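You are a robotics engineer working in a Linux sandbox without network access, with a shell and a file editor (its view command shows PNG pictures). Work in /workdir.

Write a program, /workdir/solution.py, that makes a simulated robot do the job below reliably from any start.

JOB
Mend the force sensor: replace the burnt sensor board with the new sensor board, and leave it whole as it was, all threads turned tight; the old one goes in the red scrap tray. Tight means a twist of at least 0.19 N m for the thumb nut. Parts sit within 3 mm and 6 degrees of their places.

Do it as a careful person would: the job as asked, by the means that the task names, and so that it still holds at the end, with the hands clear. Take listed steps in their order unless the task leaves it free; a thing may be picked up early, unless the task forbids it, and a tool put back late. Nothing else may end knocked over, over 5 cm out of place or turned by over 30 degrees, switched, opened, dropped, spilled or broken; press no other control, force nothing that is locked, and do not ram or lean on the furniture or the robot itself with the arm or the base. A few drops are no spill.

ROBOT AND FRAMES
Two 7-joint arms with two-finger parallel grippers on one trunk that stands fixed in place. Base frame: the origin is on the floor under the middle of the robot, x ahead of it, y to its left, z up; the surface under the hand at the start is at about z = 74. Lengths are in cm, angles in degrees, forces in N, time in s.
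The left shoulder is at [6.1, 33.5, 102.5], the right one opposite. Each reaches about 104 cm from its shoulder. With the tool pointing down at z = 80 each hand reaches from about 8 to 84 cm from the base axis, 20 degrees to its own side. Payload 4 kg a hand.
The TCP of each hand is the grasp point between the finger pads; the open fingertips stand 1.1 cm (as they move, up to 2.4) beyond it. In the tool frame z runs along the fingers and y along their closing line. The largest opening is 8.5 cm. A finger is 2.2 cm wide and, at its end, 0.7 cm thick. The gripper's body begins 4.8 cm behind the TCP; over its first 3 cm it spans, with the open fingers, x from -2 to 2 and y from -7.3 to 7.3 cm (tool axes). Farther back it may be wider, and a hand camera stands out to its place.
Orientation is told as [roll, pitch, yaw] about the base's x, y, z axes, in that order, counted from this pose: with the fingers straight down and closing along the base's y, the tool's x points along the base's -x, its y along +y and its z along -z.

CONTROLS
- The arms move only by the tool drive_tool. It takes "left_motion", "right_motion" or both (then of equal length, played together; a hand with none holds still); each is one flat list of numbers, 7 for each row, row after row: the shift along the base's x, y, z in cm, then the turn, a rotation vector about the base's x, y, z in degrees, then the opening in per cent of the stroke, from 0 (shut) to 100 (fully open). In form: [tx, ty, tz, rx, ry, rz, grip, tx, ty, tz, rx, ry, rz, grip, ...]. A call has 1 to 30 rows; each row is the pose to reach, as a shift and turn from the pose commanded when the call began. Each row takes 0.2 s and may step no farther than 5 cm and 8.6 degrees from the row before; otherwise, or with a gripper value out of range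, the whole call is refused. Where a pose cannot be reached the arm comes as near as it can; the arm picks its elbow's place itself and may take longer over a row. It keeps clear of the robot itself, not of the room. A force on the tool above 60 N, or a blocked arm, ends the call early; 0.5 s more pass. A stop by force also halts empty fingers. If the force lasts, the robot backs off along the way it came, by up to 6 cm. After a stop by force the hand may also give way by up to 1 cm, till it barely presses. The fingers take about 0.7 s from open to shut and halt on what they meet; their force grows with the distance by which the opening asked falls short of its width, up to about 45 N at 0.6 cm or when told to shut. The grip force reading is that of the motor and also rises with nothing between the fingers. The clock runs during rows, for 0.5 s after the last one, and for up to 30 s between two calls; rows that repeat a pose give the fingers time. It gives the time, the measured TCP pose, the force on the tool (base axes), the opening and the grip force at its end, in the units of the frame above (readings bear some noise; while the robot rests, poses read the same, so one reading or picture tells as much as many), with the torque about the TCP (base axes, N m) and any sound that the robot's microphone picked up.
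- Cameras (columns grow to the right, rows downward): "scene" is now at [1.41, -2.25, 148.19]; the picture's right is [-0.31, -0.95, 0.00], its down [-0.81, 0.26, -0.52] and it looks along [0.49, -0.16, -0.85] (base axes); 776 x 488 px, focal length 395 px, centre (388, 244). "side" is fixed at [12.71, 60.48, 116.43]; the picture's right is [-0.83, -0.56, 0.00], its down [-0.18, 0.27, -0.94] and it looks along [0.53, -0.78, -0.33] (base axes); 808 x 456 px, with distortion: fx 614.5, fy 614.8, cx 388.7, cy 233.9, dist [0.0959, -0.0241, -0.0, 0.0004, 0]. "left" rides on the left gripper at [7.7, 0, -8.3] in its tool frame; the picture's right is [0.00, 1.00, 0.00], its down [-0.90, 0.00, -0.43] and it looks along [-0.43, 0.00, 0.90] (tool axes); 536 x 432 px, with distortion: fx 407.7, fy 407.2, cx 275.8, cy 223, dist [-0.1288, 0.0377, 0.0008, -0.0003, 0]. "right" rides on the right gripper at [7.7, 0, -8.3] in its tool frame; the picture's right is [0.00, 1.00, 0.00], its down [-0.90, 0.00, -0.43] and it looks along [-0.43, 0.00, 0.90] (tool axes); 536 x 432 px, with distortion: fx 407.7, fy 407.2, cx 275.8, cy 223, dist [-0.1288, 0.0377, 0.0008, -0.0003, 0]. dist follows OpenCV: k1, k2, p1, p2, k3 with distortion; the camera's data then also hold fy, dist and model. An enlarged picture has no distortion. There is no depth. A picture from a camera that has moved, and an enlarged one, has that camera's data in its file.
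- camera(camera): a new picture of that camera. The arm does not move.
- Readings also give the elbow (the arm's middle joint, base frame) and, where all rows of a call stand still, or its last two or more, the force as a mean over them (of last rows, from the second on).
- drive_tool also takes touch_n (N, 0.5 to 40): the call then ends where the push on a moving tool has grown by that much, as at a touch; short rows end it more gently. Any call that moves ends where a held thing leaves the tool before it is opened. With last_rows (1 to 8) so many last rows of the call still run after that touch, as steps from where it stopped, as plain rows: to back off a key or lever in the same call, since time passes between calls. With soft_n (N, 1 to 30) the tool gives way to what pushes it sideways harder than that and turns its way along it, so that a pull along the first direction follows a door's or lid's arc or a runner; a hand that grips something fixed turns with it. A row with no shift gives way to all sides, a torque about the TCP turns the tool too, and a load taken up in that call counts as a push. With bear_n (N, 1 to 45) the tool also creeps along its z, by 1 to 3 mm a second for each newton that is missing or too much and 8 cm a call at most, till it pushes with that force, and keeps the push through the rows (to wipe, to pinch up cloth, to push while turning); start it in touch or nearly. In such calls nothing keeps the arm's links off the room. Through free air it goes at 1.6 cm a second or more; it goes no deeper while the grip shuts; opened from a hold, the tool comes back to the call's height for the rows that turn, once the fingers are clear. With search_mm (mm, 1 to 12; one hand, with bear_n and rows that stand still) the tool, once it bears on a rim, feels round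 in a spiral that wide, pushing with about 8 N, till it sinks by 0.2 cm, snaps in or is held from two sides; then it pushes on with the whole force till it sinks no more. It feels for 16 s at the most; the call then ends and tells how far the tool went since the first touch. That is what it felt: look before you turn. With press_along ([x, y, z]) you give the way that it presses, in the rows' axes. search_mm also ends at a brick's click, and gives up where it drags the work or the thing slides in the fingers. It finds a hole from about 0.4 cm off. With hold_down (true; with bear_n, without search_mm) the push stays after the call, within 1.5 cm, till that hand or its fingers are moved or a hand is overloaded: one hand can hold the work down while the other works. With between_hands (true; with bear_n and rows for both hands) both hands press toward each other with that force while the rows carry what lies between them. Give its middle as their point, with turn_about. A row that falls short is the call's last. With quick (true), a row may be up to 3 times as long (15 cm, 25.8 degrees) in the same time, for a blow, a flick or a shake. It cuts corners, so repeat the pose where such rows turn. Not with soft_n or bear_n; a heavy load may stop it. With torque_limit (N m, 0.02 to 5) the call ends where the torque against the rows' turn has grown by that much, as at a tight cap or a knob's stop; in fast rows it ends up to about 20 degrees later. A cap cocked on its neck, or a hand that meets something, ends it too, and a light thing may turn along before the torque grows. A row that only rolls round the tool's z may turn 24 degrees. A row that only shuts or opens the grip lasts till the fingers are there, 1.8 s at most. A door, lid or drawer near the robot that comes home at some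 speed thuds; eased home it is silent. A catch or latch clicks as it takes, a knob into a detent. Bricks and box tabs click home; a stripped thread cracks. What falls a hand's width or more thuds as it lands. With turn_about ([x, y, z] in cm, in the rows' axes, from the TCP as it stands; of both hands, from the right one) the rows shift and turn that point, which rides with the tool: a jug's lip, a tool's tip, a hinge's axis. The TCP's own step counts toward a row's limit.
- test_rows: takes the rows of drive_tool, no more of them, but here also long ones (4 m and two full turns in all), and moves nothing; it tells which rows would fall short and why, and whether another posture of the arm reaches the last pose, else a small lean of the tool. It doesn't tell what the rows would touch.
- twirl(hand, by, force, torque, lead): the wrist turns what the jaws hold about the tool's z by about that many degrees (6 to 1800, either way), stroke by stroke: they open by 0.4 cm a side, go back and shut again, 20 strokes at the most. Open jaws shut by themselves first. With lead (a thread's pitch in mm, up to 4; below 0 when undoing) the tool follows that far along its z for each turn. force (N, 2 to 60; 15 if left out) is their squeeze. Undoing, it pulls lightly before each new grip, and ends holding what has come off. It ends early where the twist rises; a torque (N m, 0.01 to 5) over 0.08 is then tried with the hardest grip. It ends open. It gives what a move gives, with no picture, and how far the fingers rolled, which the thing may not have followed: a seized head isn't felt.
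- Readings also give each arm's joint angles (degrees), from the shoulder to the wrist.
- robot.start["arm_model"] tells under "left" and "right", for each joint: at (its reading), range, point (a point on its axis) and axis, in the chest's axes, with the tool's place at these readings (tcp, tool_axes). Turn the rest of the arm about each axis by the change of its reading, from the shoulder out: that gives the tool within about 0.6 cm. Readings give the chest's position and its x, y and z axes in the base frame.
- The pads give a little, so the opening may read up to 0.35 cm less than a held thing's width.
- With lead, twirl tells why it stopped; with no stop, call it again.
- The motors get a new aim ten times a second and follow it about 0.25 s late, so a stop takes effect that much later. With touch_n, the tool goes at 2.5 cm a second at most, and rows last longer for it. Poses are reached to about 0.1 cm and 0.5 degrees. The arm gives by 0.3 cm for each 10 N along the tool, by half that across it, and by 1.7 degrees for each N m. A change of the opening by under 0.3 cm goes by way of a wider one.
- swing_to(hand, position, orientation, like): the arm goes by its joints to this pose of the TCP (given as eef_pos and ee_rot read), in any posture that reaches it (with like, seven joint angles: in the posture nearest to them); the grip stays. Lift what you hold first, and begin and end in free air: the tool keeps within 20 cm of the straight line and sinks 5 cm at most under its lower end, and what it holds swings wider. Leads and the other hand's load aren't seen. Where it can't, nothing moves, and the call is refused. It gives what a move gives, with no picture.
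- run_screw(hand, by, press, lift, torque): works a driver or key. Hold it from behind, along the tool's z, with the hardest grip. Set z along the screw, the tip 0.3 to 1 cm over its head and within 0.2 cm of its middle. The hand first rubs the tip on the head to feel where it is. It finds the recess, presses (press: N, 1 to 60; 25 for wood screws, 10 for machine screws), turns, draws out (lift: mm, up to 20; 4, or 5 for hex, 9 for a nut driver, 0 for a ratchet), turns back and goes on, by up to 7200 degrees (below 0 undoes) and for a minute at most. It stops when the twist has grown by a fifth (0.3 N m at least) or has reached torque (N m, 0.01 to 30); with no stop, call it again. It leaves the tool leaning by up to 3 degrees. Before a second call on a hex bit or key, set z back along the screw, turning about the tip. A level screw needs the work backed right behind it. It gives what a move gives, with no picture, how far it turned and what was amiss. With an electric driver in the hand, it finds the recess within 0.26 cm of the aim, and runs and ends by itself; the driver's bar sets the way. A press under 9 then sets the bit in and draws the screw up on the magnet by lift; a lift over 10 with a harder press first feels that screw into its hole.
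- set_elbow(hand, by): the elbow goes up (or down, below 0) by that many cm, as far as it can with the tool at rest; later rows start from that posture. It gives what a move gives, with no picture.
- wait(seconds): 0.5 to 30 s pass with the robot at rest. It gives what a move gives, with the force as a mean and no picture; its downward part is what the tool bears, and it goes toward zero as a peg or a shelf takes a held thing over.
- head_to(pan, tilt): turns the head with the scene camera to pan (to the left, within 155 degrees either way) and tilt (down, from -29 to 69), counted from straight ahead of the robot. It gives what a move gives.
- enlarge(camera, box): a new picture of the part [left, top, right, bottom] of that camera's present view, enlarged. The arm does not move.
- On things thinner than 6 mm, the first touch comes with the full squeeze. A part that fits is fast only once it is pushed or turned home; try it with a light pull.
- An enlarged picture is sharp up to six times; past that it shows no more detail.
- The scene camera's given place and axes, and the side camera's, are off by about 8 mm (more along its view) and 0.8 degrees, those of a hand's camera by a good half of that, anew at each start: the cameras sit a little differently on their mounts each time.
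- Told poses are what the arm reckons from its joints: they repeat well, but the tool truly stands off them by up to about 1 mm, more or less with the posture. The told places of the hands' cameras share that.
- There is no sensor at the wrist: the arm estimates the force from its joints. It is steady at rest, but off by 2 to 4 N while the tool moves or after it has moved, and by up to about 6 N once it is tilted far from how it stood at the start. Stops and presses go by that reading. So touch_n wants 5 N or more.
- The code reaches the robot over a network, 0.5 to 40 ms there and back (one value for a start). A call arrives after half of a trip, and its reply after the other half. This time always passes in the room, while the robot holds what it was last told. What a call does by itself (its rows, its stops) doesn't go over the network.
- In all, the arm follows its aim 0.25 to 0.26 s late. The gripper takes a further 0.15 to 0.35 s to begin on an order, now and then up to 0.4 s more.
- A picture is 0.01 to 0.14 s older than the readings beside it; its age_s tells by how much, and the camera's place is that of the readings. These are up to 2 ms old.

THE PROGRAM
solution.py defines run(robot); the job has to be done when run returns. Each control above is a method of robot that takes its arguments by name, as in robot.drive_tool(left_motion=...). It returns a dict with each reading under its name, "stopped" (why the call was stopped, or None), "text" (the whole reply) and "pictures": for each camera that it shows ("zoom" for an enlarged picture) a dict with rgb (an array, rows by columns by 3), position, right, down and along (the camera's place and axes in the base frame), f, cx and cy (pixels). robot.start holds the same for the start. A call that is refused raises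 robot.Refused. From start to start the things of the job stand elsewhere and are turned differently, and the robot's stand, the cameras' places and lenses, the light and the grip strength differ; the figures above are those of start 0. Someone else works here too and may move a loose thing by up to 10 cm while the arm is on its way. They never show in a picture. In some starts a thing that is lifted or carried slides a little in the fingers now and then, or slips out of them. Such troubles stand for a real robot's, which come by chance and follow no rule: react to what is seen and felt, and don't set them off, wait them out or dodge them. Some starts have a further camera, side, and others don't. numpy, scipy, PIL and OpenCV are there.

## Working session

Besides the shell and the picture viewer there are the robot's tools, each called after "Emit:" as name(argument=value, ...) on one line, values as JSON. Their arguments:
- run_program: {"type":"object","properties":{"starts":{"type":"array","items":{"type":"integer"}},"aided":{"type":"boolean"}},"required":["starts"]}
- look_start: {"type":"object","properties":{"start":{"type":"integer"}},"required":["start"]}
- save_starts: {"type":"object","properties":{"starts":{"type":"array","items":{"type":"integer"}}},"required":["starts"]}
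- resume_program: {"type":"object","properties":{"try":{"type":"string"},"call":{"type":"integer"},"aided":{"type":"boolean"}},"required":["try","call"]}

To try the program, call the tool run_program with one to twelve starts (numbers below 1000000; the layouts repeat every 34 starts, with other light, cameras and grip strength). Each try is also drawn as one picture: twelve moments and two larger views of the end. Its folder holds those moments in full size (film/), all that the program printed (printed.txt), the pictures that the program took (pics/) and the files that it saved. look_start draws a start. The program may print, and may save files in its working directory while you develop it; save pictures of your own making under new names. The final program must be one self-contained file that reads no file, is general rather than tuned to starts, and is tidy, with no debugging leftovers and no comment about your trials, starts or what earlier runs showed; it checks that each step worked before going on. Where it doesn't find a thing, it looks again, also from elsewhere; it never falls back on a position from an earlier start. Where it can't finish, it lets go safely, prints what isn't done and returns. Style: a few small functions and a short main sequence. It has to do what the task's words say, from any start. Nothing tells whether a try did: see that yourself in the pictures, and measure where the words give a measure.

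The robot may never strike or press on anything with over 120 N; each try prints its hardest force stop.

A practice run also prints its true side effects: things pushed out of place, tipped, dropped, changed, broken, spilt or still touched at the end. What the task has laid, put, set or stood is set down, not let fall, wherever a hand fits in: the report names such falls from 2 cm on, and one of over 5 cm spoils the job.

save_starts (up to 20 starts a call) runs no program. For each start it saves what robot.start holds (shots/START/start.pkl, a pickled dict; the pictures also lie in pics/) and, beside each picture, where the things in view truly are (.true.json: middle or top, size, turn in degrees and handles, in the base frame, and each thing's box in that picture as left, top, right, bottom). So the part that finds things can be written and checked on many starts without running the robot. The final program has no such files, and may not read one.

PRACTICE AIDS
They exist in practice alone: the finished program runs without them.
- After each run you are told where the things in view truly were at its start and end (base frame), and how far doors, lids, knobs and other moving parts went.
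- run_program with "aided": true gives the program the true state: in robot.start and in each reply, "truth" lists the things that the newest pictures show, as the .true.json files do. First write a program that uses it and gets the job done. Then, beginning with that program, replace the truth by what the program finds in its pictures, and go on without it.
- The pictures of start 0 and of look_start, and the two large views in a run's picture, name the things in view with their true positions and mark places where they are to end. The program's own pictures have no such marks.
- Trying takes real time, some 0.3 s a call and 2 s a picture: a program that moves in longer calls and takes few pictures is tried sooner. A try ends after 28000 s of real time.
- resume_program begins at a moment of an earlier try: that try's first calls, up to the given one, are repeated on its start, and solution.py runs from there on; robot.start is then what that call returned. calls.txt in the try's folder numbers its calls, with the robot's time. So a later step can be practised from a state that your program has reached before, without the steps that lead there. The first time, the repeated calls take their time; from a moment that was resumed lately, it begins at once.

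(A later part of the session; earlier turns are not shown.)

Emit:
run_program(starts=[46,47,48,49,50,51,52,53,54,55,56,57])

```text
start 46: the program ran to its end; ended at 1033 s after 495 calls; force stops 0; side effects: none; picture: runs/029_start46/film.png
truly, at the start (base frame, cm): new sensor board middle [61.8, -29.5, 74.5], turned -3.0 degrees; spacer frame middle [69.5, -5.0, 78.5], turned -90.0 degrees; measuring cross middle [69.5, -5.0, 79.6], turned -90.0 degrees; dust seal middle [69.5, -5.0, 80.6], turned -90.0 degrees; tool plate middle [69.5, -5.0, 82.0], turned -90.0 degrees; thumb nut middle [69.5, -1.2, 83.0], turned -90.0 degrees; thumb nut middle [69.5, -8.8, 83.0], turned -90.0 degrees; burnt sensor board middle [69.5, -5.0, 77.5], turned -90.0 degrees; red scrap tray top [81.0, 25.0, 74.4], turned -90.0 degrees; tennis ball middle [74.7, -26.1, 77.7], turned -89.0 degrees; white dish middle [74.7, -26.1, 75.2], turned -89.0 degrees; sensor housing middle [69.5, -5.0, 78.5], turned -90.0 degrees
truly, at the end (base frame, cm): new sensor board middle [69.4, -5.0, 77.5], turned 90.0 degrees; spacer frame middle [69.4, -5.0, 78.5], turned -90.0 degrees; measuring cross middle [69.4, -5.0, 79.6], turned -90.0 degrees; dust seal middle [69.4, -5.0, 80.6], turned -90.0 degrees; tool plate middle [69.4, -5.0, 82.0], turned -90.0 degrees; thumb nut middle [69.4, -1.2, 83.0], turned 103.0 degrees; thumb nut middle [69.4, -8.8, 83.0], turned 80.0 degrees; burnt sensor board middle [81.1, 24.9, 74.9], turned -90.0 degrees; red scrap tray top [81.0, 25.0, 74.4], turned -90.0 degrees
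The force sensor is mended.

start 47: the program ran to its end; ended at 2074 s after 1230 calls; force stops 0; side effects: none; picture: runs/029_start47/film.png
truly, at the start (base frame, cm): new sensor board middle [62.2, -18.6, 74.5], turned 94.0 degrees; spacer frame middle [69.5, -5.0, 78.5], turned -90.0 degrees; measuring cross middle [69.5, -5.0, 79.6], turned -90.0 degrees; dust seal middle [69.5, -5.0, 80.6], turned -90.0 degrees; tool plate middle [69.5, -5.0, 82.0], turned -90.0 degrees; thumb nut middle [69.5, -1.2, 83.0], turned -90.0 degrees; thumb nut middle [69.5, -8.8, 83.0], turned -90.0 degrees; burnt sensor board middle [69.5, -5.0, 77.5], turned -90.0 degrees; red scrap tray top [81.0, 25.0, 74.4], turned -90.0 degrees; tennis ball middle [73.1, -39.2, 77.7], turned -75.0 degrees; sensor housing middle [69.5, -5.0, 78.5], turned -90.0 degrees; white dish middle [73.1, -39.2, 75.2], turned -75.0 degrees
truly, at the end (base frame, cm): new sensor board middle [62.2, -18.6, 74.5], turned 94.0 degrees; spacer frame middle [69.5, -5.0, 78.5], turned -90.0 degrees; measuring cross middle [51.0, -38.2, 74.6], turned -90.0 degrees; dust seal middle [52.2, -25.0, 74.4], turned -89.0 degrees; tool plate middle [61.5, -33.2, 74.9], turned -89.0 degrees; thumb nut middle [61.3, 6.4, 74.9], turned 20.0 degrees; thumb nut middle [70.5, -27.3, 74.9], turned 21.0 degrees; burnt sensor board middle [69.5, -5.0, 77.5], turned -90.0 degrees; red scrap tray top [81.0, 25.0, 74.4], turned -90.0 degrees; tennis ball middle [73.1, -39.2, 77.7], turned -75.0 degrees
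Setback: the spacer frame slipped out of the fingers
Setback: the spacer frame is nowhere to be seen
Setback: the spacer frame is nowhere to be seen
Setback: the spacer frame is nowhere to be seen
Setback: the spacer frame is nowhere to be seen
Setback: the spacer frame is nowhere to be seen
Setback: the spacer frame is nowhere to be seen
Setback: the spacer frame is nowhere to be seen
Setback: the spacer frame is nowhere to be seen
Setback: the spacer frame is nowhere to be seen
Setback: the spacer frame is nowhere to be seen
Setback: the spacer frame is nowhere to be seen
Setback: the spacer frame is nowhere to be seen
Setback: the spacer frame is nowhere to be seen
Not done: take off the spacer frame; take off the burnt sensor board; lay the burnt sensor board in the scrap tray; put on the new sensor board; put on the spacer frame; put on the measuring cross; put on the dust seal; put on the tool plate; screw the first thumb nut tight; screw the second thumb nut tight

start 48: the program ran to its end; ended at 1088 s after 554 calls; force stops 0; side effects: none; picture: runs/029_start48/film.png
truly, at the start (base frame, cm): new sensor board middle [74.6, -8.3, 74.5], turned -177.0 degrees; spacer frame middle [64.5, -10.0, 78.5], turned -90.0 degrees; measuring cross middle [64.5, -10.0, 79.6], turned -90.0 degrees; dust seal middle [64.5, -10.0, 80.6], turned -90.0 degrees; tool plate middle [64.5, -10.0, 82.0], turned -90.0 degrees; thumb nut middle [64.5, -6.2, 83.0], turned -90.0 degrees; thumb nut middle [64.5, -13.8, 83.0], turned -90.0 degrees; burnt sensor board middle [64.5, -10.0, 77.5], turned -90.0 degrees; red scrap tray top [76.0, 20.0, 74.4], turned -90.0 degrees; sensor housing middle [64.5, -10.0, 78.5], turned -90.0 degrees; tennis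 ball middle [76.8, -45.7, 77.7], turned -105.0 degrees; white dish middle [76.8, -45.7, 75.2], turned -105.0 degrees
truly, at the end (base frame, cm): new sensor board middle [64.7, -10.0, 77.5], turned -90.0 degrees; spacer frame middle [64.6, -10.0, 78.5], turned -90.0 degrees; measuring cross middle [64.6, -10.0, 79.6], turned -90.0 degrees; dust seal middle [64.6, -10.0, 80.6], turned -90.0 degrees; tool plate middle [64.6, -10.0, 82.0], turned -90.0 degrees; thumb nut middle [64.7, -6.2, 83.0], turned 88.0 degrees; thumb nut middle [64.6, -13.8, 83.0], turned 106.0 degrees; burnt sensor board middle [76.1, 19.9, 74.9], turned -90.0 degrees; red scrap tray top [76.0, 20.0, 74.4], turned -90.0 degrees
Setback: the burnt sensor board slipped out of the fingers
The force sensor is mended.

start 49: the program ran to its end; ended at 965 s after 497 calls; force stops 0; side effects: none; picture: runs/029_start49/film.png
truly, at the start (base frame, cm): new sensor board middle [49.8, -25.3, 74.5], turned 140.0 degrees; spacer frame middle [54.5, -5.0, 78.5], turned -90.0 degrees; measuring cross middle [54.5, -5.0, 79.6], turned -90.0 degrees; dust seal middle [54.5, -5.0, 80.6], turned -90.0 degrees; tool plate middle [54.5, -5.0, 82.0], turned -90.0 degrees; thumb nut middle [54.5, -1.2, 83.0], turned -90.0 degrees; thumb nut middle [54.5, -8.8, 83.0], turned -90.0 degrees; burnt sensor board middle [54.5, -5.0, 77.5], turned -90.0 degrees; red scrap tray top [66.0, 25.0, 74.4], turned -90.0 degrees; sensor housing middle [54.5, -5.0, 78.5], turned -90.0 degrees; red scrap tray middle [66.0, 25.0, 75.5], turned -90.0 degrees; tennis ball middle [70.9, -39.7, 77.7], turned -98.0 degrees; white dish middle [70.9, -39.7, 75.2], turned -98.0 degrees
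truly, at the end (base frame, cm): new sensor board middle [54.5, -5.1, 77.5], turned 90.0 degrees; spacer frame middle [54.5, -5.1, 78.5], turned -90.0 degrees; measuring cross middle [54.5, -5.1, 79.6], turned -90.0 degrees; dust seal middle [54.5, -5.1, 80.6], turned 90.0 degrees; tool plate middle [54.5, -5.1, 82.0], turned -90.0 degrees; thumb nut middle [54.5, -1.3, 83.0], turned 41.0 degrees; thumb nut middle [54.4, -8.9, 83.0], turned 58.0 degrees; burnt sensor board middle [66.0, 25.0, 74.9], turned -90.0 degrees; red scrap tray top [66.0, 25.0, 74.4], turned -90.0 degrees; tennis ball middle [70.9, -39.7, 77.7], turned -98.0 degrees; white dish middle [70.9, -39.7, 75.2], turned -98.0 degrees
The force sensor is mended.

start 50: the program ran to its end; ended at 1039 s after 524 calls; force stops 0; side effects: none; picture: runs/029_start50/film.png
truly, at the start (base frame, cm): new sensor board middle [75.0, -12.7, 74.5], turned 14.0 degrees; spacer frame middle [64.5, 0.0, 78.5], turned -90.0 degrees; measuring cross middle [64.5, 0.0, 79.6], turned -90.0 degrees; dust seal middle [64.5, 0.0, 80.6], turned -90.0 degrees; tool plate middle [64.5, 0.0, 82.0], turned -90.0 degrees; thumb nut middle [64.5, 3.8, 83.0], turned -90.0 degrees; thumb nut middle [64.5, -3.8, 83.0], turned -90.0 degrees; burnt sensor board middle [64.5, 0.0, 77.5], turned -90.0 degrees; red scrap tray top [76.0, 30.0, 74.4], turned -90.0 degrees; red scrap tray middle [76.0, 30.0, 75.5], turned -90.0 degrees; sensor housing middle [64.5, 0.0, 78.5], turned -90.0 degrees; tennis ball middle [73.4, -25.8, 77.7], turned -71.0 degrees
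truly, at the end (base frame, cm): new sensor board middle [64.3, 0.0, 77.5], turned 89.0 degrees; spacer frame middle [64.3, 0.0, 78.5], turned -91.0 degrees; measuring cross middle [64.3, 0.0, 79.6], turned -91.0 degrees; dust seal middle [64.3, 0.0, 80.6], turned -91.0 degrees; tool plate middle [64.3, -0.1, 82.0], turned -91.0 degrees; thumb nut middle [64.4, 3.7, 83.0], turned 45.0 degrees; thumb nut middle [64.3, -3.9, 83.0], turned 87.0 degrees; burnt sensor board middle [76.0, 30.0, 74.9], turned -90.0 degrees; red scrap tray top [76.0, 30.0, 74.4], turned -90.0 degrees
Setback: the second thumb nut slipped out of the fingers
The force sensor is mended.

start 51: the program ran to its end; ended at 983 s after 495 calls; force stops 0; side effects: none; picture: runs/029_start51/film.png
truly, at the start (base frame, cm): new sensor board middle [67.0, -29.3, 74.5], turned -30.0 degrees; spacer frame middle [64.5, -10.0, 78.5], turned -90.0 degrees; measuring cross middle [64.5, -10.0, 79.6], turned -90.0 degrees; dust seal middle [64.5, -10.0, 80.6], turned -90.0 degrees; tool plate middle [64.5, -10.0, 82.0], turned -90.0 degrees; thumb nut middle [64.5, -6.2, 83.0], turned -90.0 degrees; thumb nut middle [64.5, -13.8, 83.0], turned -90.0 degrees; burnt sensor board middle [64.5, -10.0, 77.5], turned -90.0 degrees; red scrap tray top [76.0, 20.0, 74.4], turned -90.0 degrees; sensor housing middle [64.5, -10.0, 78.5], turned -90.0 degrees; tennis ball middle [74.5, -43.8, 77.7], turned -79.0 degrees
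truly, at the end (base frame, cm): new sensor board middle [64.5, -10.0, 77.5], turned 90.0 degrees; spacer frame middle [64.5, -10.0, 78.5], turned -90.0 degrees; measuring cross middle [64.5, -10.0, 79.6], turned -90.0 degrees; dust seal middle [64.5, -10.0, 80.6], turned -90.0 degrees; tool plate middle [64.5, -10.0, 82.0], turned -90.0 degrees; thumb nut middle [64.5, -6.2, 83.0], turned 100.0 degrees; thumb nut middle [64.5, -13.8, 83.0], turned 113.0 degrees; burnt sensor board middle [76.1, 20.0, 74.9], turned -90.0 degrees; red scrap tray top [76.0, 20.0, 74.4], turned -90.0 degrees
The force sensor is mended.

start 52: the program ran to its end; ended at 1068 s after 568 calls; force stops 0; side effects: none; picture: runs/029_start52/film.png
truly, at the start (base frame, cm): new sensor board middle [56.5, -16.5, 74.5], turned -34.0 degrees; spacer frame middle [54.5, 0.0, 78.5], turned -90.0 degrees; measuring cross middle [54.5, 0.0, 79.6], turned -90.0 degrees; dust seal middle [54.5, 0.0, 80.6], turned -90.0 degrees; tool plate middle [54.5, 0.0, 82.0], turned -90.0 degrees; thumb nut middle [54.5, 3.8, 83.0], turned -90.0 degrees; thumb nut middle [54.5, -3.8, 83.0], turned -90.0 degrees; burnt sensor board middle [54.5, 0.0, 77.5], turned -90.0 degrees; red scrap tray top [66.0, 30.0, 74.4], turned -90.0 degrees; red scrap tray middle [66.0, 30.0, 75.5], turned -90.0 degrees; sensor housing middle [54.5, 0.0, 78.5], turned -90.0 degrees; leaflet middle [81.4, -4.4, 87.3], turned -89.0 degrees
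truly, at the end (base frame, cm): new sensor board middle [54.3, 0.0, 77.5], turned -90.0 degrees; spacer frame middle [54.3, 0.0, 78.5], turned -90.0 degrees; measuring cross middle [54.4, 0.0, 79.6], turned -91.0 degrees; dust seal middle [54.3, 0.0, 80.6], turned -91.0 degrees; tool plate middle [54.3, 0.0, 82.0], turned -91.0 degrees; thumb nut middle [54.4, 3.8, 83.0], turned 134.0 degrees; thumb nut middle [54.3, -3.8, 83.0], turned 3.0 degrees; burnt sensor board middle [65.9, 30.2, 74.9], turned -90.0 degrees; red scrap tray top [66.0, 30.0, 74.4], turned -90.0 degrees; red scrap tray middle [66.0, 30.0, 75.5], turned -90.0 degrees; tennis ball middle [71.2, -34.2, 77.7], turned -91.0 degrees
Setback: the first thumb nut slipped out of the fingers
Setback: stopped in row 1 (left hand): the held thing left the tool; the commanded pose is now the measured one
Setback: the spacer frame slipped out of the fingers
Setback: the tool plate slipped out of the fingers
The force sensor is mended.

start 53: the program ran to its end; ended at 1019 s after 508 calls; force stops 0; side effects: none; picture: runs/029_start53/film.png
truly, at the start (base frame, cm): new sensor board middle [74.5, 6.2, 74.5], turned -57.0 degrees; spacer frame middle [64.5, 5.0, 78.5], turned -90.0 degrees; measuring cross middle [64.5, 5.0, 79.6], turned -90.0 degrees; dust seal middle [64.5, 5.0, 80.6], turned -90.0 degrees; tool plate middle [64.5, 5.0, 82.0], turned -90.0 degrees; thumb nut middle [64.5, 8.8, 83.0], turned -90.0 degrees; thumb nut middle [64.5, 1.2, 83.0], turned -90.0 degrees; burnt sensor board middle [64.5, 5.0, 77.5], turned -90.0 degrees; red scrap tray top [76.0, 35.0, 74.4], turned -90.0 degrees; sensor housing middle [64.5, 5.0, 78.5], turned -90.0 degrees
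truly, at the end (base frame, cm): new sensor board middle [64.4, 5.0, 77.5], turned -90.0 degrees; spacer frame middle [64.4, 4.9, 78.5], turned -90.0 degrees; measuring cross middle [64.4, 4.9, 79.6], turned -90.0 degrees; dust seal middle [64.4, 4.9, 80.6], turned -90.0 degrees; tool plate middle [64.4, 5.0, 82.0], turned -90.0 degrees; thumb nut middle [64.4, 8.8, 83.0], turned 126.0 degrees; thumb nut middle [64.4, 1.2, 83.0], turned 171.0 degrees; burnt sensor board middle [76.0, 34.9, 74.9], turned 90.0 degrees; red scrap tray top [76.0, 35.0, 74.4], turned -90.0 degrees
The force sensor is mended.

start 54: the program ran to its end; ended at 1042 s after 529 calls; force stops 0; side effects: none; picture: runs/029_start54/film.png
truly, at the start (base frame, cm): new sensor board middle [77.3, -24.2, 74.5], turned -149.0 degrees; spacer frame middle [69.5, -10.0, 78.5], turned -90.0 degrees; measuring cross middle [69.5, -10.0, 79.6], turned -90.0 degrees; dust seal middle [69.5, -10.0, 80.6], turned -90.0 degrees; tool plate middle [69.5, -10.0, 82.0], turned -90.0 degrees; thumb nut middle [69.5, -6.2, 83.0], turned -90.0 degrees; thumb nut middle [69.5, -13.8, 83.0], turned -90.0 degrees; burnt sensor board middle [69.5, -10.0, 77.5], turned -90.0 degrees; red scrap tray top [81.0, 20.0, 74.4], turned -90.0 degrees; sensor housing middle [69.5, -10.0, 78.5], turned -90.0 degrees
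truly, at the end (base frame, cm): new sensor board middle [69.4, -10.0, 77.5], turned -89.0 degrees; spacer frame middle [69.4, -10.0, 78.5], turned -90.0 degrees; measuring cross middle [69.4, -10.0, 79.6], turned -90.0 degrees; dust seal middle [69.4, -10.0, 80.6], turned -90.0 degrees; tool plate middle [69.4, -10.0, 82.0], turned -90.0 degrees; thumb nut middle [69.4, -6.2, 83.0], turned 103.0 degrees; thumb nut middle [69.4, -13.8, 83.0], turned 118.0 degrees; burnt sensor board middle [81.2, 20.0, 74.9], turned -90.0 degrees; red scrap tray top [81.0, 20.0, 74.4], turned -90.0 degrees
Setback: the spacer frame slipped out of the fingers
The force sensor is mended.

start 55: the program ran to its end; ended at 1099 s after 565 calls; force stops 0; side effects: none; picture: runs/029_start55/film.png
truly, at the start (base frame, cm): new sensor board middle [60.3, -15.7, 74.5], turned 47.0 degrees; spacer frame middle [64.5, 0.0, 78.5], turned -90.0 degrees; measuring cross middle [64.5, 0.0, 79.6], turned -90.0 degrees; dust seal middle [64.5, 0.0, 80.6], turned -90.0 degrees; tool plate middle [64.5, 0.0, 82.0], turned -90.0 degrees; thumb nut middle [64.5, 3.8, 83.0], turned -90.0 degrees; thumb nut middle [64.5, -3.8, 83.0], turned -90.0 degrees; burnt sensor board middle [64.5, 0.0, 77.5], turned -90.0 degrees; red scrap tray top [76.0, 30.0, 74.4], turned -90.0 degrees; tennis ball middle [66.9, -37.9, 77.7], turned -118.0 degrees; sensor housing middle [64.5, 0.0, 78.5], turned -90.0 degrees; white dish middle [66.9, -37.9, 75.2], turned -118.0 degrees
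truly, at the end (base frame, cm): new sensor board middle [64.7, 0.0, 77.5], turned 90.0 degrees; spacer frame middle [64.6, 0.0, 78.5], turned -90.0 degrees; measuring cross middle [64.7, 0.0, 79.6], turned -90.0 degrees; dust seal middle [64.7, 0.0, 80.6], turned -90.0 degrees; tool plate middle [64.7, 0.0, 82.0], turned -90.0 degrees; thumb nut middle [64.7, 3.8, 83.0], turned 59.0 degrees; thumb nut middle [64.7, -3.8, 83.0], turned 78.0 degrees; burnt sensor board middle [76.0, 30.0, 74.9], turned -90.0 degrees; red scrap tray top [76.0, 30.0, 74.4], turned -90.0 degrees; tennis ball middle [66.9, -37.9, 77.7], turned -118.0 degrees; white dish middle [66.9, -37.9, 75.2], turned -118.0 degrees
Setback: the spacer frame slipped out of the fingers
The force sensor is mended.

start 56: the program ran to its end; ended at 1037 s after 510 calls; force stops 0; side effects: none; picture: runs/029_start56/film.png
truly, at the start (base frame, cm): new sensor board middle [72.9, -18.3, 74.5], turned 88.0 degrees; spacer frame middle [64.5, -10.0, 78.5], turned -90.0 degrees; measuring cross middle [64.5, -10.0, 79.6], turned -90.0 degrees; dust seal middle [64.5, -10.0, 80.6], turned -90.0 degrees; tool plate middle [64.5, -10.0, 82.0], turned -90.0 degrees; thumb nut middle [64.5, -6.2, 83.0], turned -90.0 degrees; thumb nut middle [64.5, -13.8, 83.0], turned -90.0 degrees; burnt sensor board middle [64.5, -10.0, 77.5], turned -90.0 degrees; red scrap tray top [76.0, 20.0, 74.4], turned -90.0 degrees; tennis ball middle [65.3, -49.1, 77.7], turned -72.0 degrees; white dish middle [65.3, -49.1, 75.2], turned -72.0 degrees; sensor housing middle [64.5, -10.0, 78.5], turned -90.0 degrees; red scrap tray middle [76.0, 20.0, 75.5], turned -90.0 degrees
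truly, at the end (base frame, cm): new sensor board middle [64.7, -10.0, 77.5], turned 91.0 degrees; spacer frame middle [64.7, -10.0, 78.5], turned -89.0 degrees; measuring cross middle [64.7, -10.0, 79.6], turned -89.0 degrees; dust seal middle [64.7, -10.0, 80.6], turned -89.0 degrees; tool plate middle [64.7, -10.0, 82.0], turned -89.0 degrees; thumb nut middle [64.6, -6.2, 83.0], turned 134.0 degrees; thumb nut middle [64.7, -13.8, 83.0], turned 162.0 degrees; burnt sensor board middle [76.1, 20.0, 74.9], turned -90.0 degrees; red scrap tray top [76.0, 20.0, 74.4], turned -90.0 degrees; tennis ball middle [65.3, -49.1, 77.7], turned -72.0 degrees; white dish middle [65.3, -49.1, 75.2], turned -72.0 degrees
The force sensor is mended.

start 57: the program ran to its end; ended at 984 s after 497 calls; force stops 0; side effects: none; picture: runs/029_start57/film.png
truly, at the start (base frame, cm): new sensor board middle [45.5, -28.6, 74.5], turned 26.0 degrees; spacer frame middle [54.5, -15.0, 78.5], turned -90.0 degrees; measuring cross middle [54.5, -15.0, 79.6], turned -90.0 degrees; dust seal middle [54.5, -15.0, 80.6], turned -90.0 degrees; tool plate middle [54.5, -15.0, 82.0], turned -90.0 degrees; thumb nut middle [54.5, -11.2, 83.0], turned -90.0 degrees; thumb nut middle [54.5, -18.8, 83.0], turned -90.0 degrees; burnt sensor board middle [54.5, -15.0, 77.5], turned -90.0 degrees; red scrap tray top [66.0, 15.0, 74.4], turned -90.0 degrees; tennis ball middle [55.1, -49.8, 77.7], turned -96.0 degrees; red scrap tray middle [66.0, 15.0, 75.5], turned -90.0 degrees; white dish middle [55.1, -49.8, 75.2], turned -96.0 degrees; sensor housing middle [54.5, -15.0, 78.5], turned -90.0 degrees
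truly, at the end (base frame, cm): new sensor board middle [54.2, -15.0, 77.5], turned 89.0 degrees; spacer frame middle [54.2, -15.0, 78.5], turned -91.0 degrees; measuring cross middle [54.2, -15.0, 79.6], turned -91.0 degrees; dust seal middle [54.2, -15.0, 80.6], turned -91.0 degrees; tool plate middle [54.2, -15.0, 82.0], turned -91.0 degrees; thumb nut middle [54.3, -11.2, 83.0], turned 78.0 degrees; thumb nut middle [54.1, -18.8, 83.0], turned 76.0 degrees; burnt sensor board middle [66.1, 15.0, 74.9], turned -90.0 degrees; red scrap tray top [66.0, 15.0, 74.4], turned -90.0 degrees; tennis ball middle [55.1, -49.8, 77.7], turned -96.0 degrees; white dish middle [55.1, -49.8, 75.2], turned -96.0 degrees; sensor housing middle [54.2, -15.0, 78.5], turned -91.0 degrees
The force sensor is mended.
```

```bash
cd /workdir && sed -n 420,860p solution.py
```

```text
        turns = Rotation.from_euler("yxz", states[[4, 5, 3]].T, degrees=True).as_matrix()
        middles, sums = states[:3].T[:, None], 0
        rims = [(1, outline(solid.a, solid.b, solid.r + grow, 0))]
        rims += [(-1, outline(0, 0, r, 0, x, y)) for x, y, r in solid.holes if r > 1]
        for (view, integral), (sign, (points, normals)) in product(zip(views, integrals), rims):
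            eye = (view.eye - middles) @ turns
            ends = -sign * half * np.tanh(np.sum((eye - points) * normals, 2) * np.sign(eye[..., 2]) / 2)
            pixels = view.project((points + ends[..., None] * (0, 0, 1)) @ turns.transpose(0, 2, 1) + middles)
            sums += sign * enclosed(integral, pixels)
        return sums

    best = differential_evolution(lambda states: -gather(states)[0], bounds, popsize=50, maxiter=100, tol=1e-3,
                                  seed=0, polish=False, vectorized=True, updating="deferred").x
    (total, area), (wider, _) = gather(best[:, None]), gather(best[:, None], 0.6)
    return pose(*best) if total > 0.2 * area and 1.25 * total > wider and area > 1500 * solid.r ** 2 else None


# ---------------------------------------------------------------- the arms

class Setback(Exception):
    """A step did not work."""


REACH = 72.8
WRIST_TO_TCP = 31.0
REST_JOINTS = [-24, 5, 0, 107, 0, 69, 114]


class Arm:
    def __init__(self, robot, side):
        self.robot, self.side = robot, side
        self.sign = 1 if side == "left" else -1
        self.shoulder = np.array([6.0, 33.0 * self.sign, 102.5])
        self.rest = pose(36, 46 * self.sign, 102, 90 * self.sign)
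        self.mount = np.eye(4)
        self.opening = 8.5
        self.load, self.held = None, None
        self.read(robot.start)

    def read(self, reply):
        roll, pitch, yaw = reply[self.side + "_ee_rot"]
        self.pose = self.aim = pose(*reply[self.side + "_eef_pos"], yaw, pitch) @ pose(roll=roll)
        self.width, self.squeeze = reply[self.side + "_width"], reply[self.side + "_finger_force"]
        self.joints = np.array(reply[self.side + "_joint angles"])
        self.wrist = -self.sign * self.joints[6]
        return reply

    def lost_load(self):
        return self.load and self.width < self.load.width - 0.6

    def pinches(self):
        return self.width > 0.3 and self.squeeze > 3

    def wrist_angle(self, hand):
        """About how far the last joint is from the middle of its range in that pose."""
        return wrap(yaw_of(hand) - heading(self.shoulder - hand[:3, 3]))

    def with_wrist(self, hand, angle):
        return hand @ pose(yaw=angle - self.wrist_angle(hand))

    def handy(self, place, wrist=0):
        """That pose or the same turned end for end, whichever brings the wrist nearer to that angle."""
        return min(place, place @ pose(yaw=180), key=lambda p: abs(self.wrist_angle(p) - wrist))

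    def stretch(self, hand):
        """By how much that pose is out of reach."""
        return norm(moved(hand, (0, 0, WRIST_TO_TCP)) - self.shoulder) - REACH

    def crossing(self, points):
        """By how many degrees these points lie too far across the robot's chest."""
        ahead, inward = points[..., 0] - self.shoulder[0], self.sign * (self.shoulder[1] - points[..., 1])
        return heading((ahead, inward)) - 50

    def reachable(self, hand):
        """That pose, leaning as far as is needed to reach it."""
        axis = np.cross(hand[:3, 3] - self.shoulder, (0, 0, 1))
        lean, hand = Rotation.from_rotvec(0.5 * axis / norm(axis), degrees=True).as_matrix(), hand.copy()
        while self.stretch(hand) > 0 and tilt_of(hand) < 35:
            hand[:3, :3] = lean @ hand[:3, :3]
        return hand

    def drive(self, rows, **options):
        """Play rows of (pose, opening); tells whether a touch ended them."""
        motion, last = [], np.zeros(3)
        for hand, self.opening in rows:
            turn = Rotation.from_matrix(hand[:3, :3] @ self.aim[:3, :3].T).as_rotvec(degrees=True)
            last = min(turn, turn * (1 - 360 / max(norm(turn), 1e-9)), key=lambda t: norm(t - last))
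            motion += [*(hand[:3, 3] - self.aim[:3, 3]), *last, min(100 * self.opening / 8.5, 100)]
        reply = self.read(self.robot.drive_tool(**{self.side + "_motion": [float(v) for v in motion]}, **options))
        if not reply["stopped"] and "bear_n" not in options:
            self.aim = between(hand, self.pose, np.clip(25 * norm(hand[:3, 3] - self.pose[:3, 3]) ** 2, 0.2, 1))
        touched = "touch_n" in options and "as much as was asked" in (reply["stopped"] or "")
        if self.lost_load():
            raise Setback(f"the {self.load.name} slipped out of the fingers")
        if reply["stopped"] and not touched:
            raise Setback(reply["stopped"])
        return touched

    def coordinates(self, hand):
        """The arguments of leaning(), with a yaw that has its break where the wrist's range ends."""
        axis = np.array([-hand[1, 2], hand[0, 2]])
        lean, wrist = tilt_of(hand) * axis / max(norm(axis), 1e-9), self.wrist_angle(hand)
        yaw = yaw_of(leaning(0, 0, 0, 0, *-lean) @ hand)
        return np.array([*hand[:3, 3], wrist + (yaw - wrist) % 360, *lean])

    def go(self, *targets, step=4.0, **options):
        """Move through the poses in straight lines, `step` cm a row; tells whether a touch ended the move."""
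        for _ in range(8):
            path, start = [], self.coordinates(self.aim)
            start[3] += 360 * round((self.wrist - self.wrist_angle(self.aim)) / 360)
            for end in map(self.coordinates, targets):
                count = np.ceil(max(norm(end[:3] - start[:3]) / step, np.abs(end[3:] - start[3:]).sum() / 8.4, 1))
                path += [leaning(*c) for c in np.linspace(start, end, int(count) + 1)[1:]]
                start, targets = end, targets[len(path) <= 30:]
            touched = self.drive([(hand, self.opening) for hand in path[:30]], **options)
            if touched or not targets:
                return touched
        raise Setback(f"the {self.side} arm does not get where it should")

    def travel(self, target, height):
        """Go up to that height, across, and down to the target."""
        close = apart(self.pose, target) < 1.5 and norm(self.pose[:3, :3] - target[:3, :3]) < 0.25
        ends = [] if close else [p for p in (self.pose, target) if p[2, 3] < height - 0.5]
        self.go(*[self.reachable(at_height(p, height)) for p in ends], self.reachable(target))

    def retire(self, height):
        """Go out of the way, and into a plain posture."""
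        if norm(self.pose - self.rest) > 1:
            self.travel(self.rest, height)
        if np.abs(self.joints - REST_JOINTS).max() > 30:
            with suppress(self.robot.Refused):
                self.read(self.robot.swing_to(hand=self.side, position=self.rest[:3, 3].tolist(),
                                              orientation=[0, 0, 90 * self.sign], like=REST_JOINTS))

    def feel(self, target, step=0.15, force=6):
        """Move until something bars the way twice at the same place; gives the distance that is left."""
        left = np.inf
        for _ in range(5):
            touched = self.go(target, step=step, touch_n=force)
            before, left = left, norm(target[:3, 3] - self.pose[:3, 3])
            if not touched or left < 0.55 or before - left < 0.15:
                break
            step = min(step, 0.15)
        return left if touched or left > 1 else 0

    def set_opening(self, opening):
        if abs(opening - self.opening) > 0.05:
            self.drive([(self.aim, opening)])

    def grip(self, thing, place):
        self.set_opening(0)
        if not thing.width - 0.45 < self.width < thing.width + 0.25:
            self.set_opening(thing.width + 1.2)
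            raise Setback(f"the fingers missed the {thing.name}")
        self.load, self.held = thing, inv(self.pose) @ place

    def release(self):
        self.load = None
        self.set_opening(self.width + 0.8)

    def look(self):
        """A picture of the hand's camera once the arm has settled, with the fingers struck out."""
        self.drive([(self.aim, self.opening)])
        view = View(self.robot.camera(camera=self.side)["pictures"][self.side], self.mount)
        for side in (1, -1):
            for ranges in ([(-1.35, 1.35), (-0.2, 1.8), (-0.2, 4)], [(-2, 2), (-0.3, 5), (3.6, 6)]):
                corners = [(x, side * (self.width / 2 + y), z - fingertip(self.width)) for x, y, z in product(*ranges)]
                view.hide(moved(self.pose, corners))
        return view

    def survey(self, place, height):
        """Pictures of a place from several sides."""
        place, views, self.opening = self.handy(upright(place)), [], 8.5
        way = -np.copysign(1, self.wrist_angle(place))
        for turn, x, y, z in ((170, 1, 0, 0), (90, -1, 0, 4), (0, 1, 3.5, 0), (0, 1, -3.5, 0)):
            self.travel(at_height(place, height + z) @ pose(yaw=way * turn) @ pose(x, y), height)
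            views.append(self.look())
        return views

    def calibrate(self, solids, place, height):
        """Find how the camera truly sits from several views of the sensor; gives the sensor's pose."""
        views, seeds = self.survey(place, height), []
        for view in views:
            rough = (candidates(view, SENSOR_MARKS, place[2, 3], place, least=0.2) + [place])[0]
            ray = moved(rough, (0, 0, 7)) - view.eye
            starts = [pose(*(rough[:3, 3] + ray * error / ray[2]), yaw_of(place)) for error in (-2, -1, 0, 1, 2)]
            seeds.append(best_fit([view], solids, starts, (3, 3, 1, 30, 1, 1))[0])
        place, share = fit(views, solids, place, FLAT, MOUNT_ERROR, (60, 16, *FAR), seeds)
        if share < 0.65:
            raise Setback("the hand's pictures do not agree with each other")
        self.mount = views[0].mount
        return place

    def measure_load(self):
        """See how the load lies between the fingers; tells whether it was made out."""
        view, best = self.look(), 0.45
        x, z = self.held[0, 3], self.held[2, 3]
        play = (0.05, 0.03, 0.5, 0, 0, 0) if self.load in NUTS else (1, 0.03, 0.5, 0.5, 10, 0.3)
        reaches = JAGGED if self.load in NUTS else FAR
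        for pitch, along, down in product((0, -1, 1), (0, -1, 1), (0, 1)):
            guess = self.pose @ pose(x + 0.6 * along * play[0], 0, z - down * play[2], 0, pitch * play[4])
            place, share = fit([view], self.load.solids, guess, play, reaches=reaches)
            if share > best:
                best, self.held = share, inv(self.pose) @ place
            if best > 0.65:
                break
        return best > 0.45

    def stroke(self, hand, degrees, opening):
        """Open round a nut, wind the wrist back, close to that opening and turn the nut along its thread."""
        self.set_opening(3.5)
        self.roll(-degrees / 2 - self.wrist)
        self.drive([(pose(*hand[:3, 3], yaw_of(self.aim)), 3.5)] * 2)
        self.set_opening(opening)
        if not 2.2 < self.width < 2.8:
            raise Setback("the fingers missed a thumb nut")
        self.roll(degrees, PITCH * degrees / 360)

    def roll(self, degrees, rise=0.0):
        shares = np.linspace(0, 1, int(abs(degrees) / 23) + 2)[1:]
        self.drive([(self.aim @ pose(z=rise * s, yaw=degrees * s), self.opening) for s in shares])

    def pulls_free(self):
        """Pull lightly at what is gripped; tells whether it came along."""
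        start = self.pose
        for _ in range(2):
            self.go(pose(z=0.9) @ start, step=0.15, touch_n=7)
            if not 0.2 < self.pose[2, 3] - start[2, 3] < 0.6:
                break
        return self.pose[2, 3] - start[2, 3] > 0.6


def clearance(hand, opening, points):
    """The least distance from the fingers, the gripper's body and the camera to the points; below 0 within them."""
    (x, y, z), half, tip = moved(inv(hand), points).T, opening / 2, fingertip(opening)
    boxes = [(0, 1.1, half + 0.35, 0.35, -tip), (0, 0.9, half + 0.7, 0.65, 0.4 - tip), (0, 2, 0, half + 3.1, 3.6 - tip),
             (0, 2, 0, 6.6, 6 - tip), (0, 3.8, 0, 3.8, 6.5), (-7.7, 2, 0, 2, 6.2)]
    return min(np.max([np.abs(x - box_x) - a, np.abs(np.abs(y) - box_y) - b, bottom - z], 0).min()
               for box_x, a, box_y, b, bottom in boxes)


# ---------------------------------------------------------------- the bench

Grasp = namedtuple("Grasp", "cost hand opening")
Push = namedtuple("Push", "cost hand way length")
HOPELESS = 40
RUN_UP = 3
STROKE = 250
TIGHT = 0.3


class Bench:
    """What is known of the table and the things on it, and the ways to handle them."""

    def __init__(self, robot):
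        self.robot = robot
        self.arms = [Arm(robot, "right"), Arm(robot, "left")]
        self.arm = self.fitter = self.arms[0]
        self.table = 74.0
        self.sensor = None
        self.parts = list(OLD_PARTS)
        self.places = {}
        self.open_space = None  # On the MAP: the distance to the table's edge and to things that are not of the job.
        self.first_overview = None
        self.head_mount = np.eye(4)
        self.wary = False  # After a setback the part in question may lie anyhow.

    @property
    def cruise(self):
        """A height of the TCP at which a load passes over the sensor."""
        return self.table + 14.3

    def travel(self, target):
        self.arm.travel(target, self.cruise)

    def carry(self, target):
        """Take the load to the target just above the table, and higher only past what stands in the way."""
        arm, low = self.arm, self.table + 4 - self.arm.held[2, 3]
        if apart(arm.aim, target) < 1.5 or max(tilt_of(arm.aim), tilt_of(target)) > 25:
            return self.travel(target)
        ends = [arm.aim, target]
        ends[1:1] = [pose(-12) @ end for end in ends if arm.load not in NUTS and apart(end, self.sensor) < 2]
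        line = np.vstack([np.linspace(a, b, 50) for a, b in pairwise(map(arm.coordinates, ends))])
        tight = line[at_cells(self.room([]), line) < (5.5 if arm.load in NUTS else 6.5)]
        corners = [(line[0], low), (line[-1], low)]
        if len(tight):
            corners[1:1] = [(tight[0], low), (tight[0], self.cruise), (tight[-1], self.cruise), (tight[-1], low)]
            corners = corners[2 * np.allclose(tight[0], line[0]):6 - 2 * np.allclose(tight[-1], line[-1])]
        arm.go(*[arm.reachable(at_height(leaning(*c), z)) for c, z in corners], arm.reachable(target), step=3)

    def use(self, arm):
        """Go on with that arm, with the other one out of the way."""
        if arm is not self.arm:
            self.arm.retire(self.cruise)
            self.arm = arm

    def carrier(self, thing):
        """The arm that takes a thing to where it belongs."""
        return min(self.arms, key=lambda arm: arm.stretch(self.places[TRAY])) if thing in (BURNT, TRAY) else self.fitter

    def arm_for(self, thing, place):
        carrier = self.carrier(thing)
        return min(self.arms, key=lambda arm: self.plan_grasp(arm, thing, place).cost + 6 * (arm is not carrier))

    def sensor_bulk(self):
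        """The sensor's solids, with the bare lengths of the studs."""
        bare = product(STUDS, np.arange(STUD_TOP, level_of(self.parts), -1))
        return [Solid("silver", 0, 0, 0.45, z - 1, z, x) for x, z in bare] + sensor_solids(self.parts)

    def on_sensor(self, thing, place):
        return apart(place, self.sensor) < 9 and lowest_of(thing, place) > self.table + 1.8

    def others(self, thing):
        """The bodies and poses of the other loose things."""
        return [(other.solids[-1], place) for other, place in self.places.items() if other is not thing]

    def surroundings(self, thing):
        return [(solid, self.sensor) for solid in self.sensor_bulk()] + self.others(thing)

    def obstacles(self, thing):
        return np.vstack([moved(place, hull_points(solid)) for solid, place in self.surroundings(thing)])

    def room(self, bodies):
        """For each cell of the MAP, the distance to the sensor, to these bodies and to what else is in the way."""
        bodies = [(HOUSING.solids[-1], self.sensor), *bodies]
        return np.min([self.open_space] + [outside(solid, place, MAP) for solid, place in bodies], 0)

    # ------------------------------------------------------------ finding things

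    def overview(self):
        view = View(self.robot.camera(camera="scene")["pictures"]["scene"], self.head_mount)
        view.keep_to_table()
        return view

    def hide_likes(self, view, thing):
        """Strike the sensor out of a picture, and whatever else might be taken for that thing."""
        for solid, place in self.surroundings(thing):
            if place is self.sensor or alike(thing.solids[-1].colour, solid):
                view.hide(moved(place, hull_points(solid)))
        return view

    def look_round(self):
        """Find the sensor and the tray with the head's camera, and note what else stands on the table."""
        for arm in self.arms:
            arm.retire(self.cruise)
        for pan, tilt in ((0, 54), (25, 48), (-25, 48)):
            self.robot.head_to(pan=pan, tilt=tilt)
            view = self.first_overview = self.overview()
            sensors = candidates(view, SENSOR_MARKS, self.table, least=0.2)
            trays = candidates(view, TRAY.solids, self.table)
            if sensors and trays:
                break
        else:
            raise Setback("the sensor or the scrap tray is nowhere to be seen")
        self.sensor, self.places = sensors[0], {TRAY: trays[0]}
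        self.places.update(zip([BOARD], candidates(view, BOARD.solids[-1:], self.table)))
        self.fitter = min(self.arms, key=lambda arm: arm.stretch(self.sensor))
        foreign = (sum(view.colours[colour] for colour in ("table", "green", "red")) == 0).astype(np.uint8)
        for solid in self.sensor_bulk():
            view.hide(moved(self.sensor, hull_points(solid._replace(r=solid.r + 1.5))), foreign)
        view.clear &= 1 - cv2.morphologyEx(foreign, cv2.MORPH_OPEN, np.ones((5, 5), np.uint8))
        self.open_space = spacing(view.from_above(1.0, self.table))

    def measure_up(self):
        """Feel the table's height, and measure the sensor's place and the hands' cameras against each other."""
        arms = sorted(self.arms, key=lambda arm: arm is self.fitter)
        heights = [self.feel_table(arm) for arm in arms[::-1]]
        if np.ptp(heights) > 0.5:
            raise Setback("the hands feel the table at different heights")
        self.table = heights[0]
        rough = sensor = at_height(self.sensor, self.table)
        solids = sensor_solids(self.parts)
        for arm in arms:
            self.use(arm)
            arm.opening = 8.5
            self.travel(at_height(arm.handy(sensor), self.cruise + 5))
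            view = arm.look()
            closer = candidates(view, SENSOR_MARKS, self.table, least=0.2)
            if not closer:
                raise Setback("the hand's camera does not show the sensor")
            sensor = arm.calibrate(solids, fit([view], solids, arm.handy(closer[0]))[0], self.cruise)
        self.sensor = sensor
        seen, true = (moved(inv(self.first_overview.told), moved(p, (0, 0, 7))) for p in (rough, sensor))
        self.head_mount[:3, :3] = Rotation.from_rotvec(np.cross(seen, true) / norm(seen) / norm(true)).as_matrix()
        self.open_space = spacing(self.first_overview.from_above(1.0, self.table))

    def feel_table(self, arm):
        self.use(arm)
        spot = self.free_spot(None, [arm], pose(-12, 20 * arm.sign) @ self.sensor) @ pose(z=fingertip(3))
        arm.opening = 3
        self.travel(pose(z=3) @ spot)
        if not arm.feel(pose(z=-3) @ spot):
            raise Setback("the table is not where it should be")
        return arm.pose[2, 3] - fingertip(3)

    def free_spot(self, thing, arms, near):
        """A bare place on the table that these arms reach, beside or in front of `near`."""
        room = self.room(self.others(thing))
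        if self.wary:
            view = self.overview()
            room = np.minimum(room, spacing(view.from_above(view.colours["table"], self.table)))
        lack = np.maximum((6 if thing in NUTS else 8) - room, 0)
        crowding = np.maximum((0 if thing in NUTS else 21) - norm(MAP - self.sensor[:2, 3], axis=2), 0)
        good = (lack < 1.5) & (MAP[..., 0] > 34) & (MAP[..., 0] < near[0, 3] + 1)
        for arm in arms:
            good &= (np.abs(norm(MAP - arm.shoulder[:2], axis=2) - 52) < 16) & (arm.crossing(MAP) < 0)
        if not good.any():
            raise Setback("there is no free place on the table")
        cost = norm(MAP - near[:2, 3], axis=2) + 20 * lack + 4 * crowding
        return arms[0].handy(pose(*MAP[good][cost[good].argmin()], self.table, yaw_of(self.sensor)))

    def recognise(self, view, thing, near, rise=0.0):
        """The pose of a thing that lies level on the table in a picture of the hand's camera, or None."""
        face, view = thing.solids[-1], self.hide_likes(deepcopy(view), thing)
        for guess in candidates(view, [face], self.table + rise, near, least=0.15 if thing in (TRAY, BURNT) else 0.3):
            place, share = fit([view], thing.solids, guess, (3, 3, 0.3, 30, 1, 1) if thing is TRAY else FLAT)
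            if share > 0.5 and colour_share(view, face, place) > 0.6:
                return pose(*place[:2, 3], guess[2, 3], yaw_of(guess if thing in NUTS else place))
        return None

    def guesses(self, thing):
        """Places to look for a thing: where it was, where the head sees its like, and all round the sensor."""
        last = at_height(upright(self.places.get(thing, self.sensor)), self.table)
        if thing in self.places and not self.wary:
            yield last
        self.arm.retire(self.cruise)
        view = self.hide_likes(self.overview(), thing)
        view.clear &= self.first_overview.clear
        yield from candidates(view, thing.solids[-1:], self.table, last, least=0.15)[:3]
        yield last
        for x, y in ((6, 0), (4, -20), (4, 20), (-18, 12), (-18, -12)):
            yield pose(x, y) @ self.sensor

    def find(self, thing):
        """Look a loose thing and its neighbours up from close by, with an arm that reaches it."""
        for guess in self.guesses(thing):
            self.use(self.arm_for(thing, guess))
            self.arm.opening = 8.5
            self.travel(at_height(upright(self.plan_grasp(self.arm, thing, guess).hand), self.cruise))
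            view = self.arm.look()
            place = self.recognise(view, thing, guess)
```

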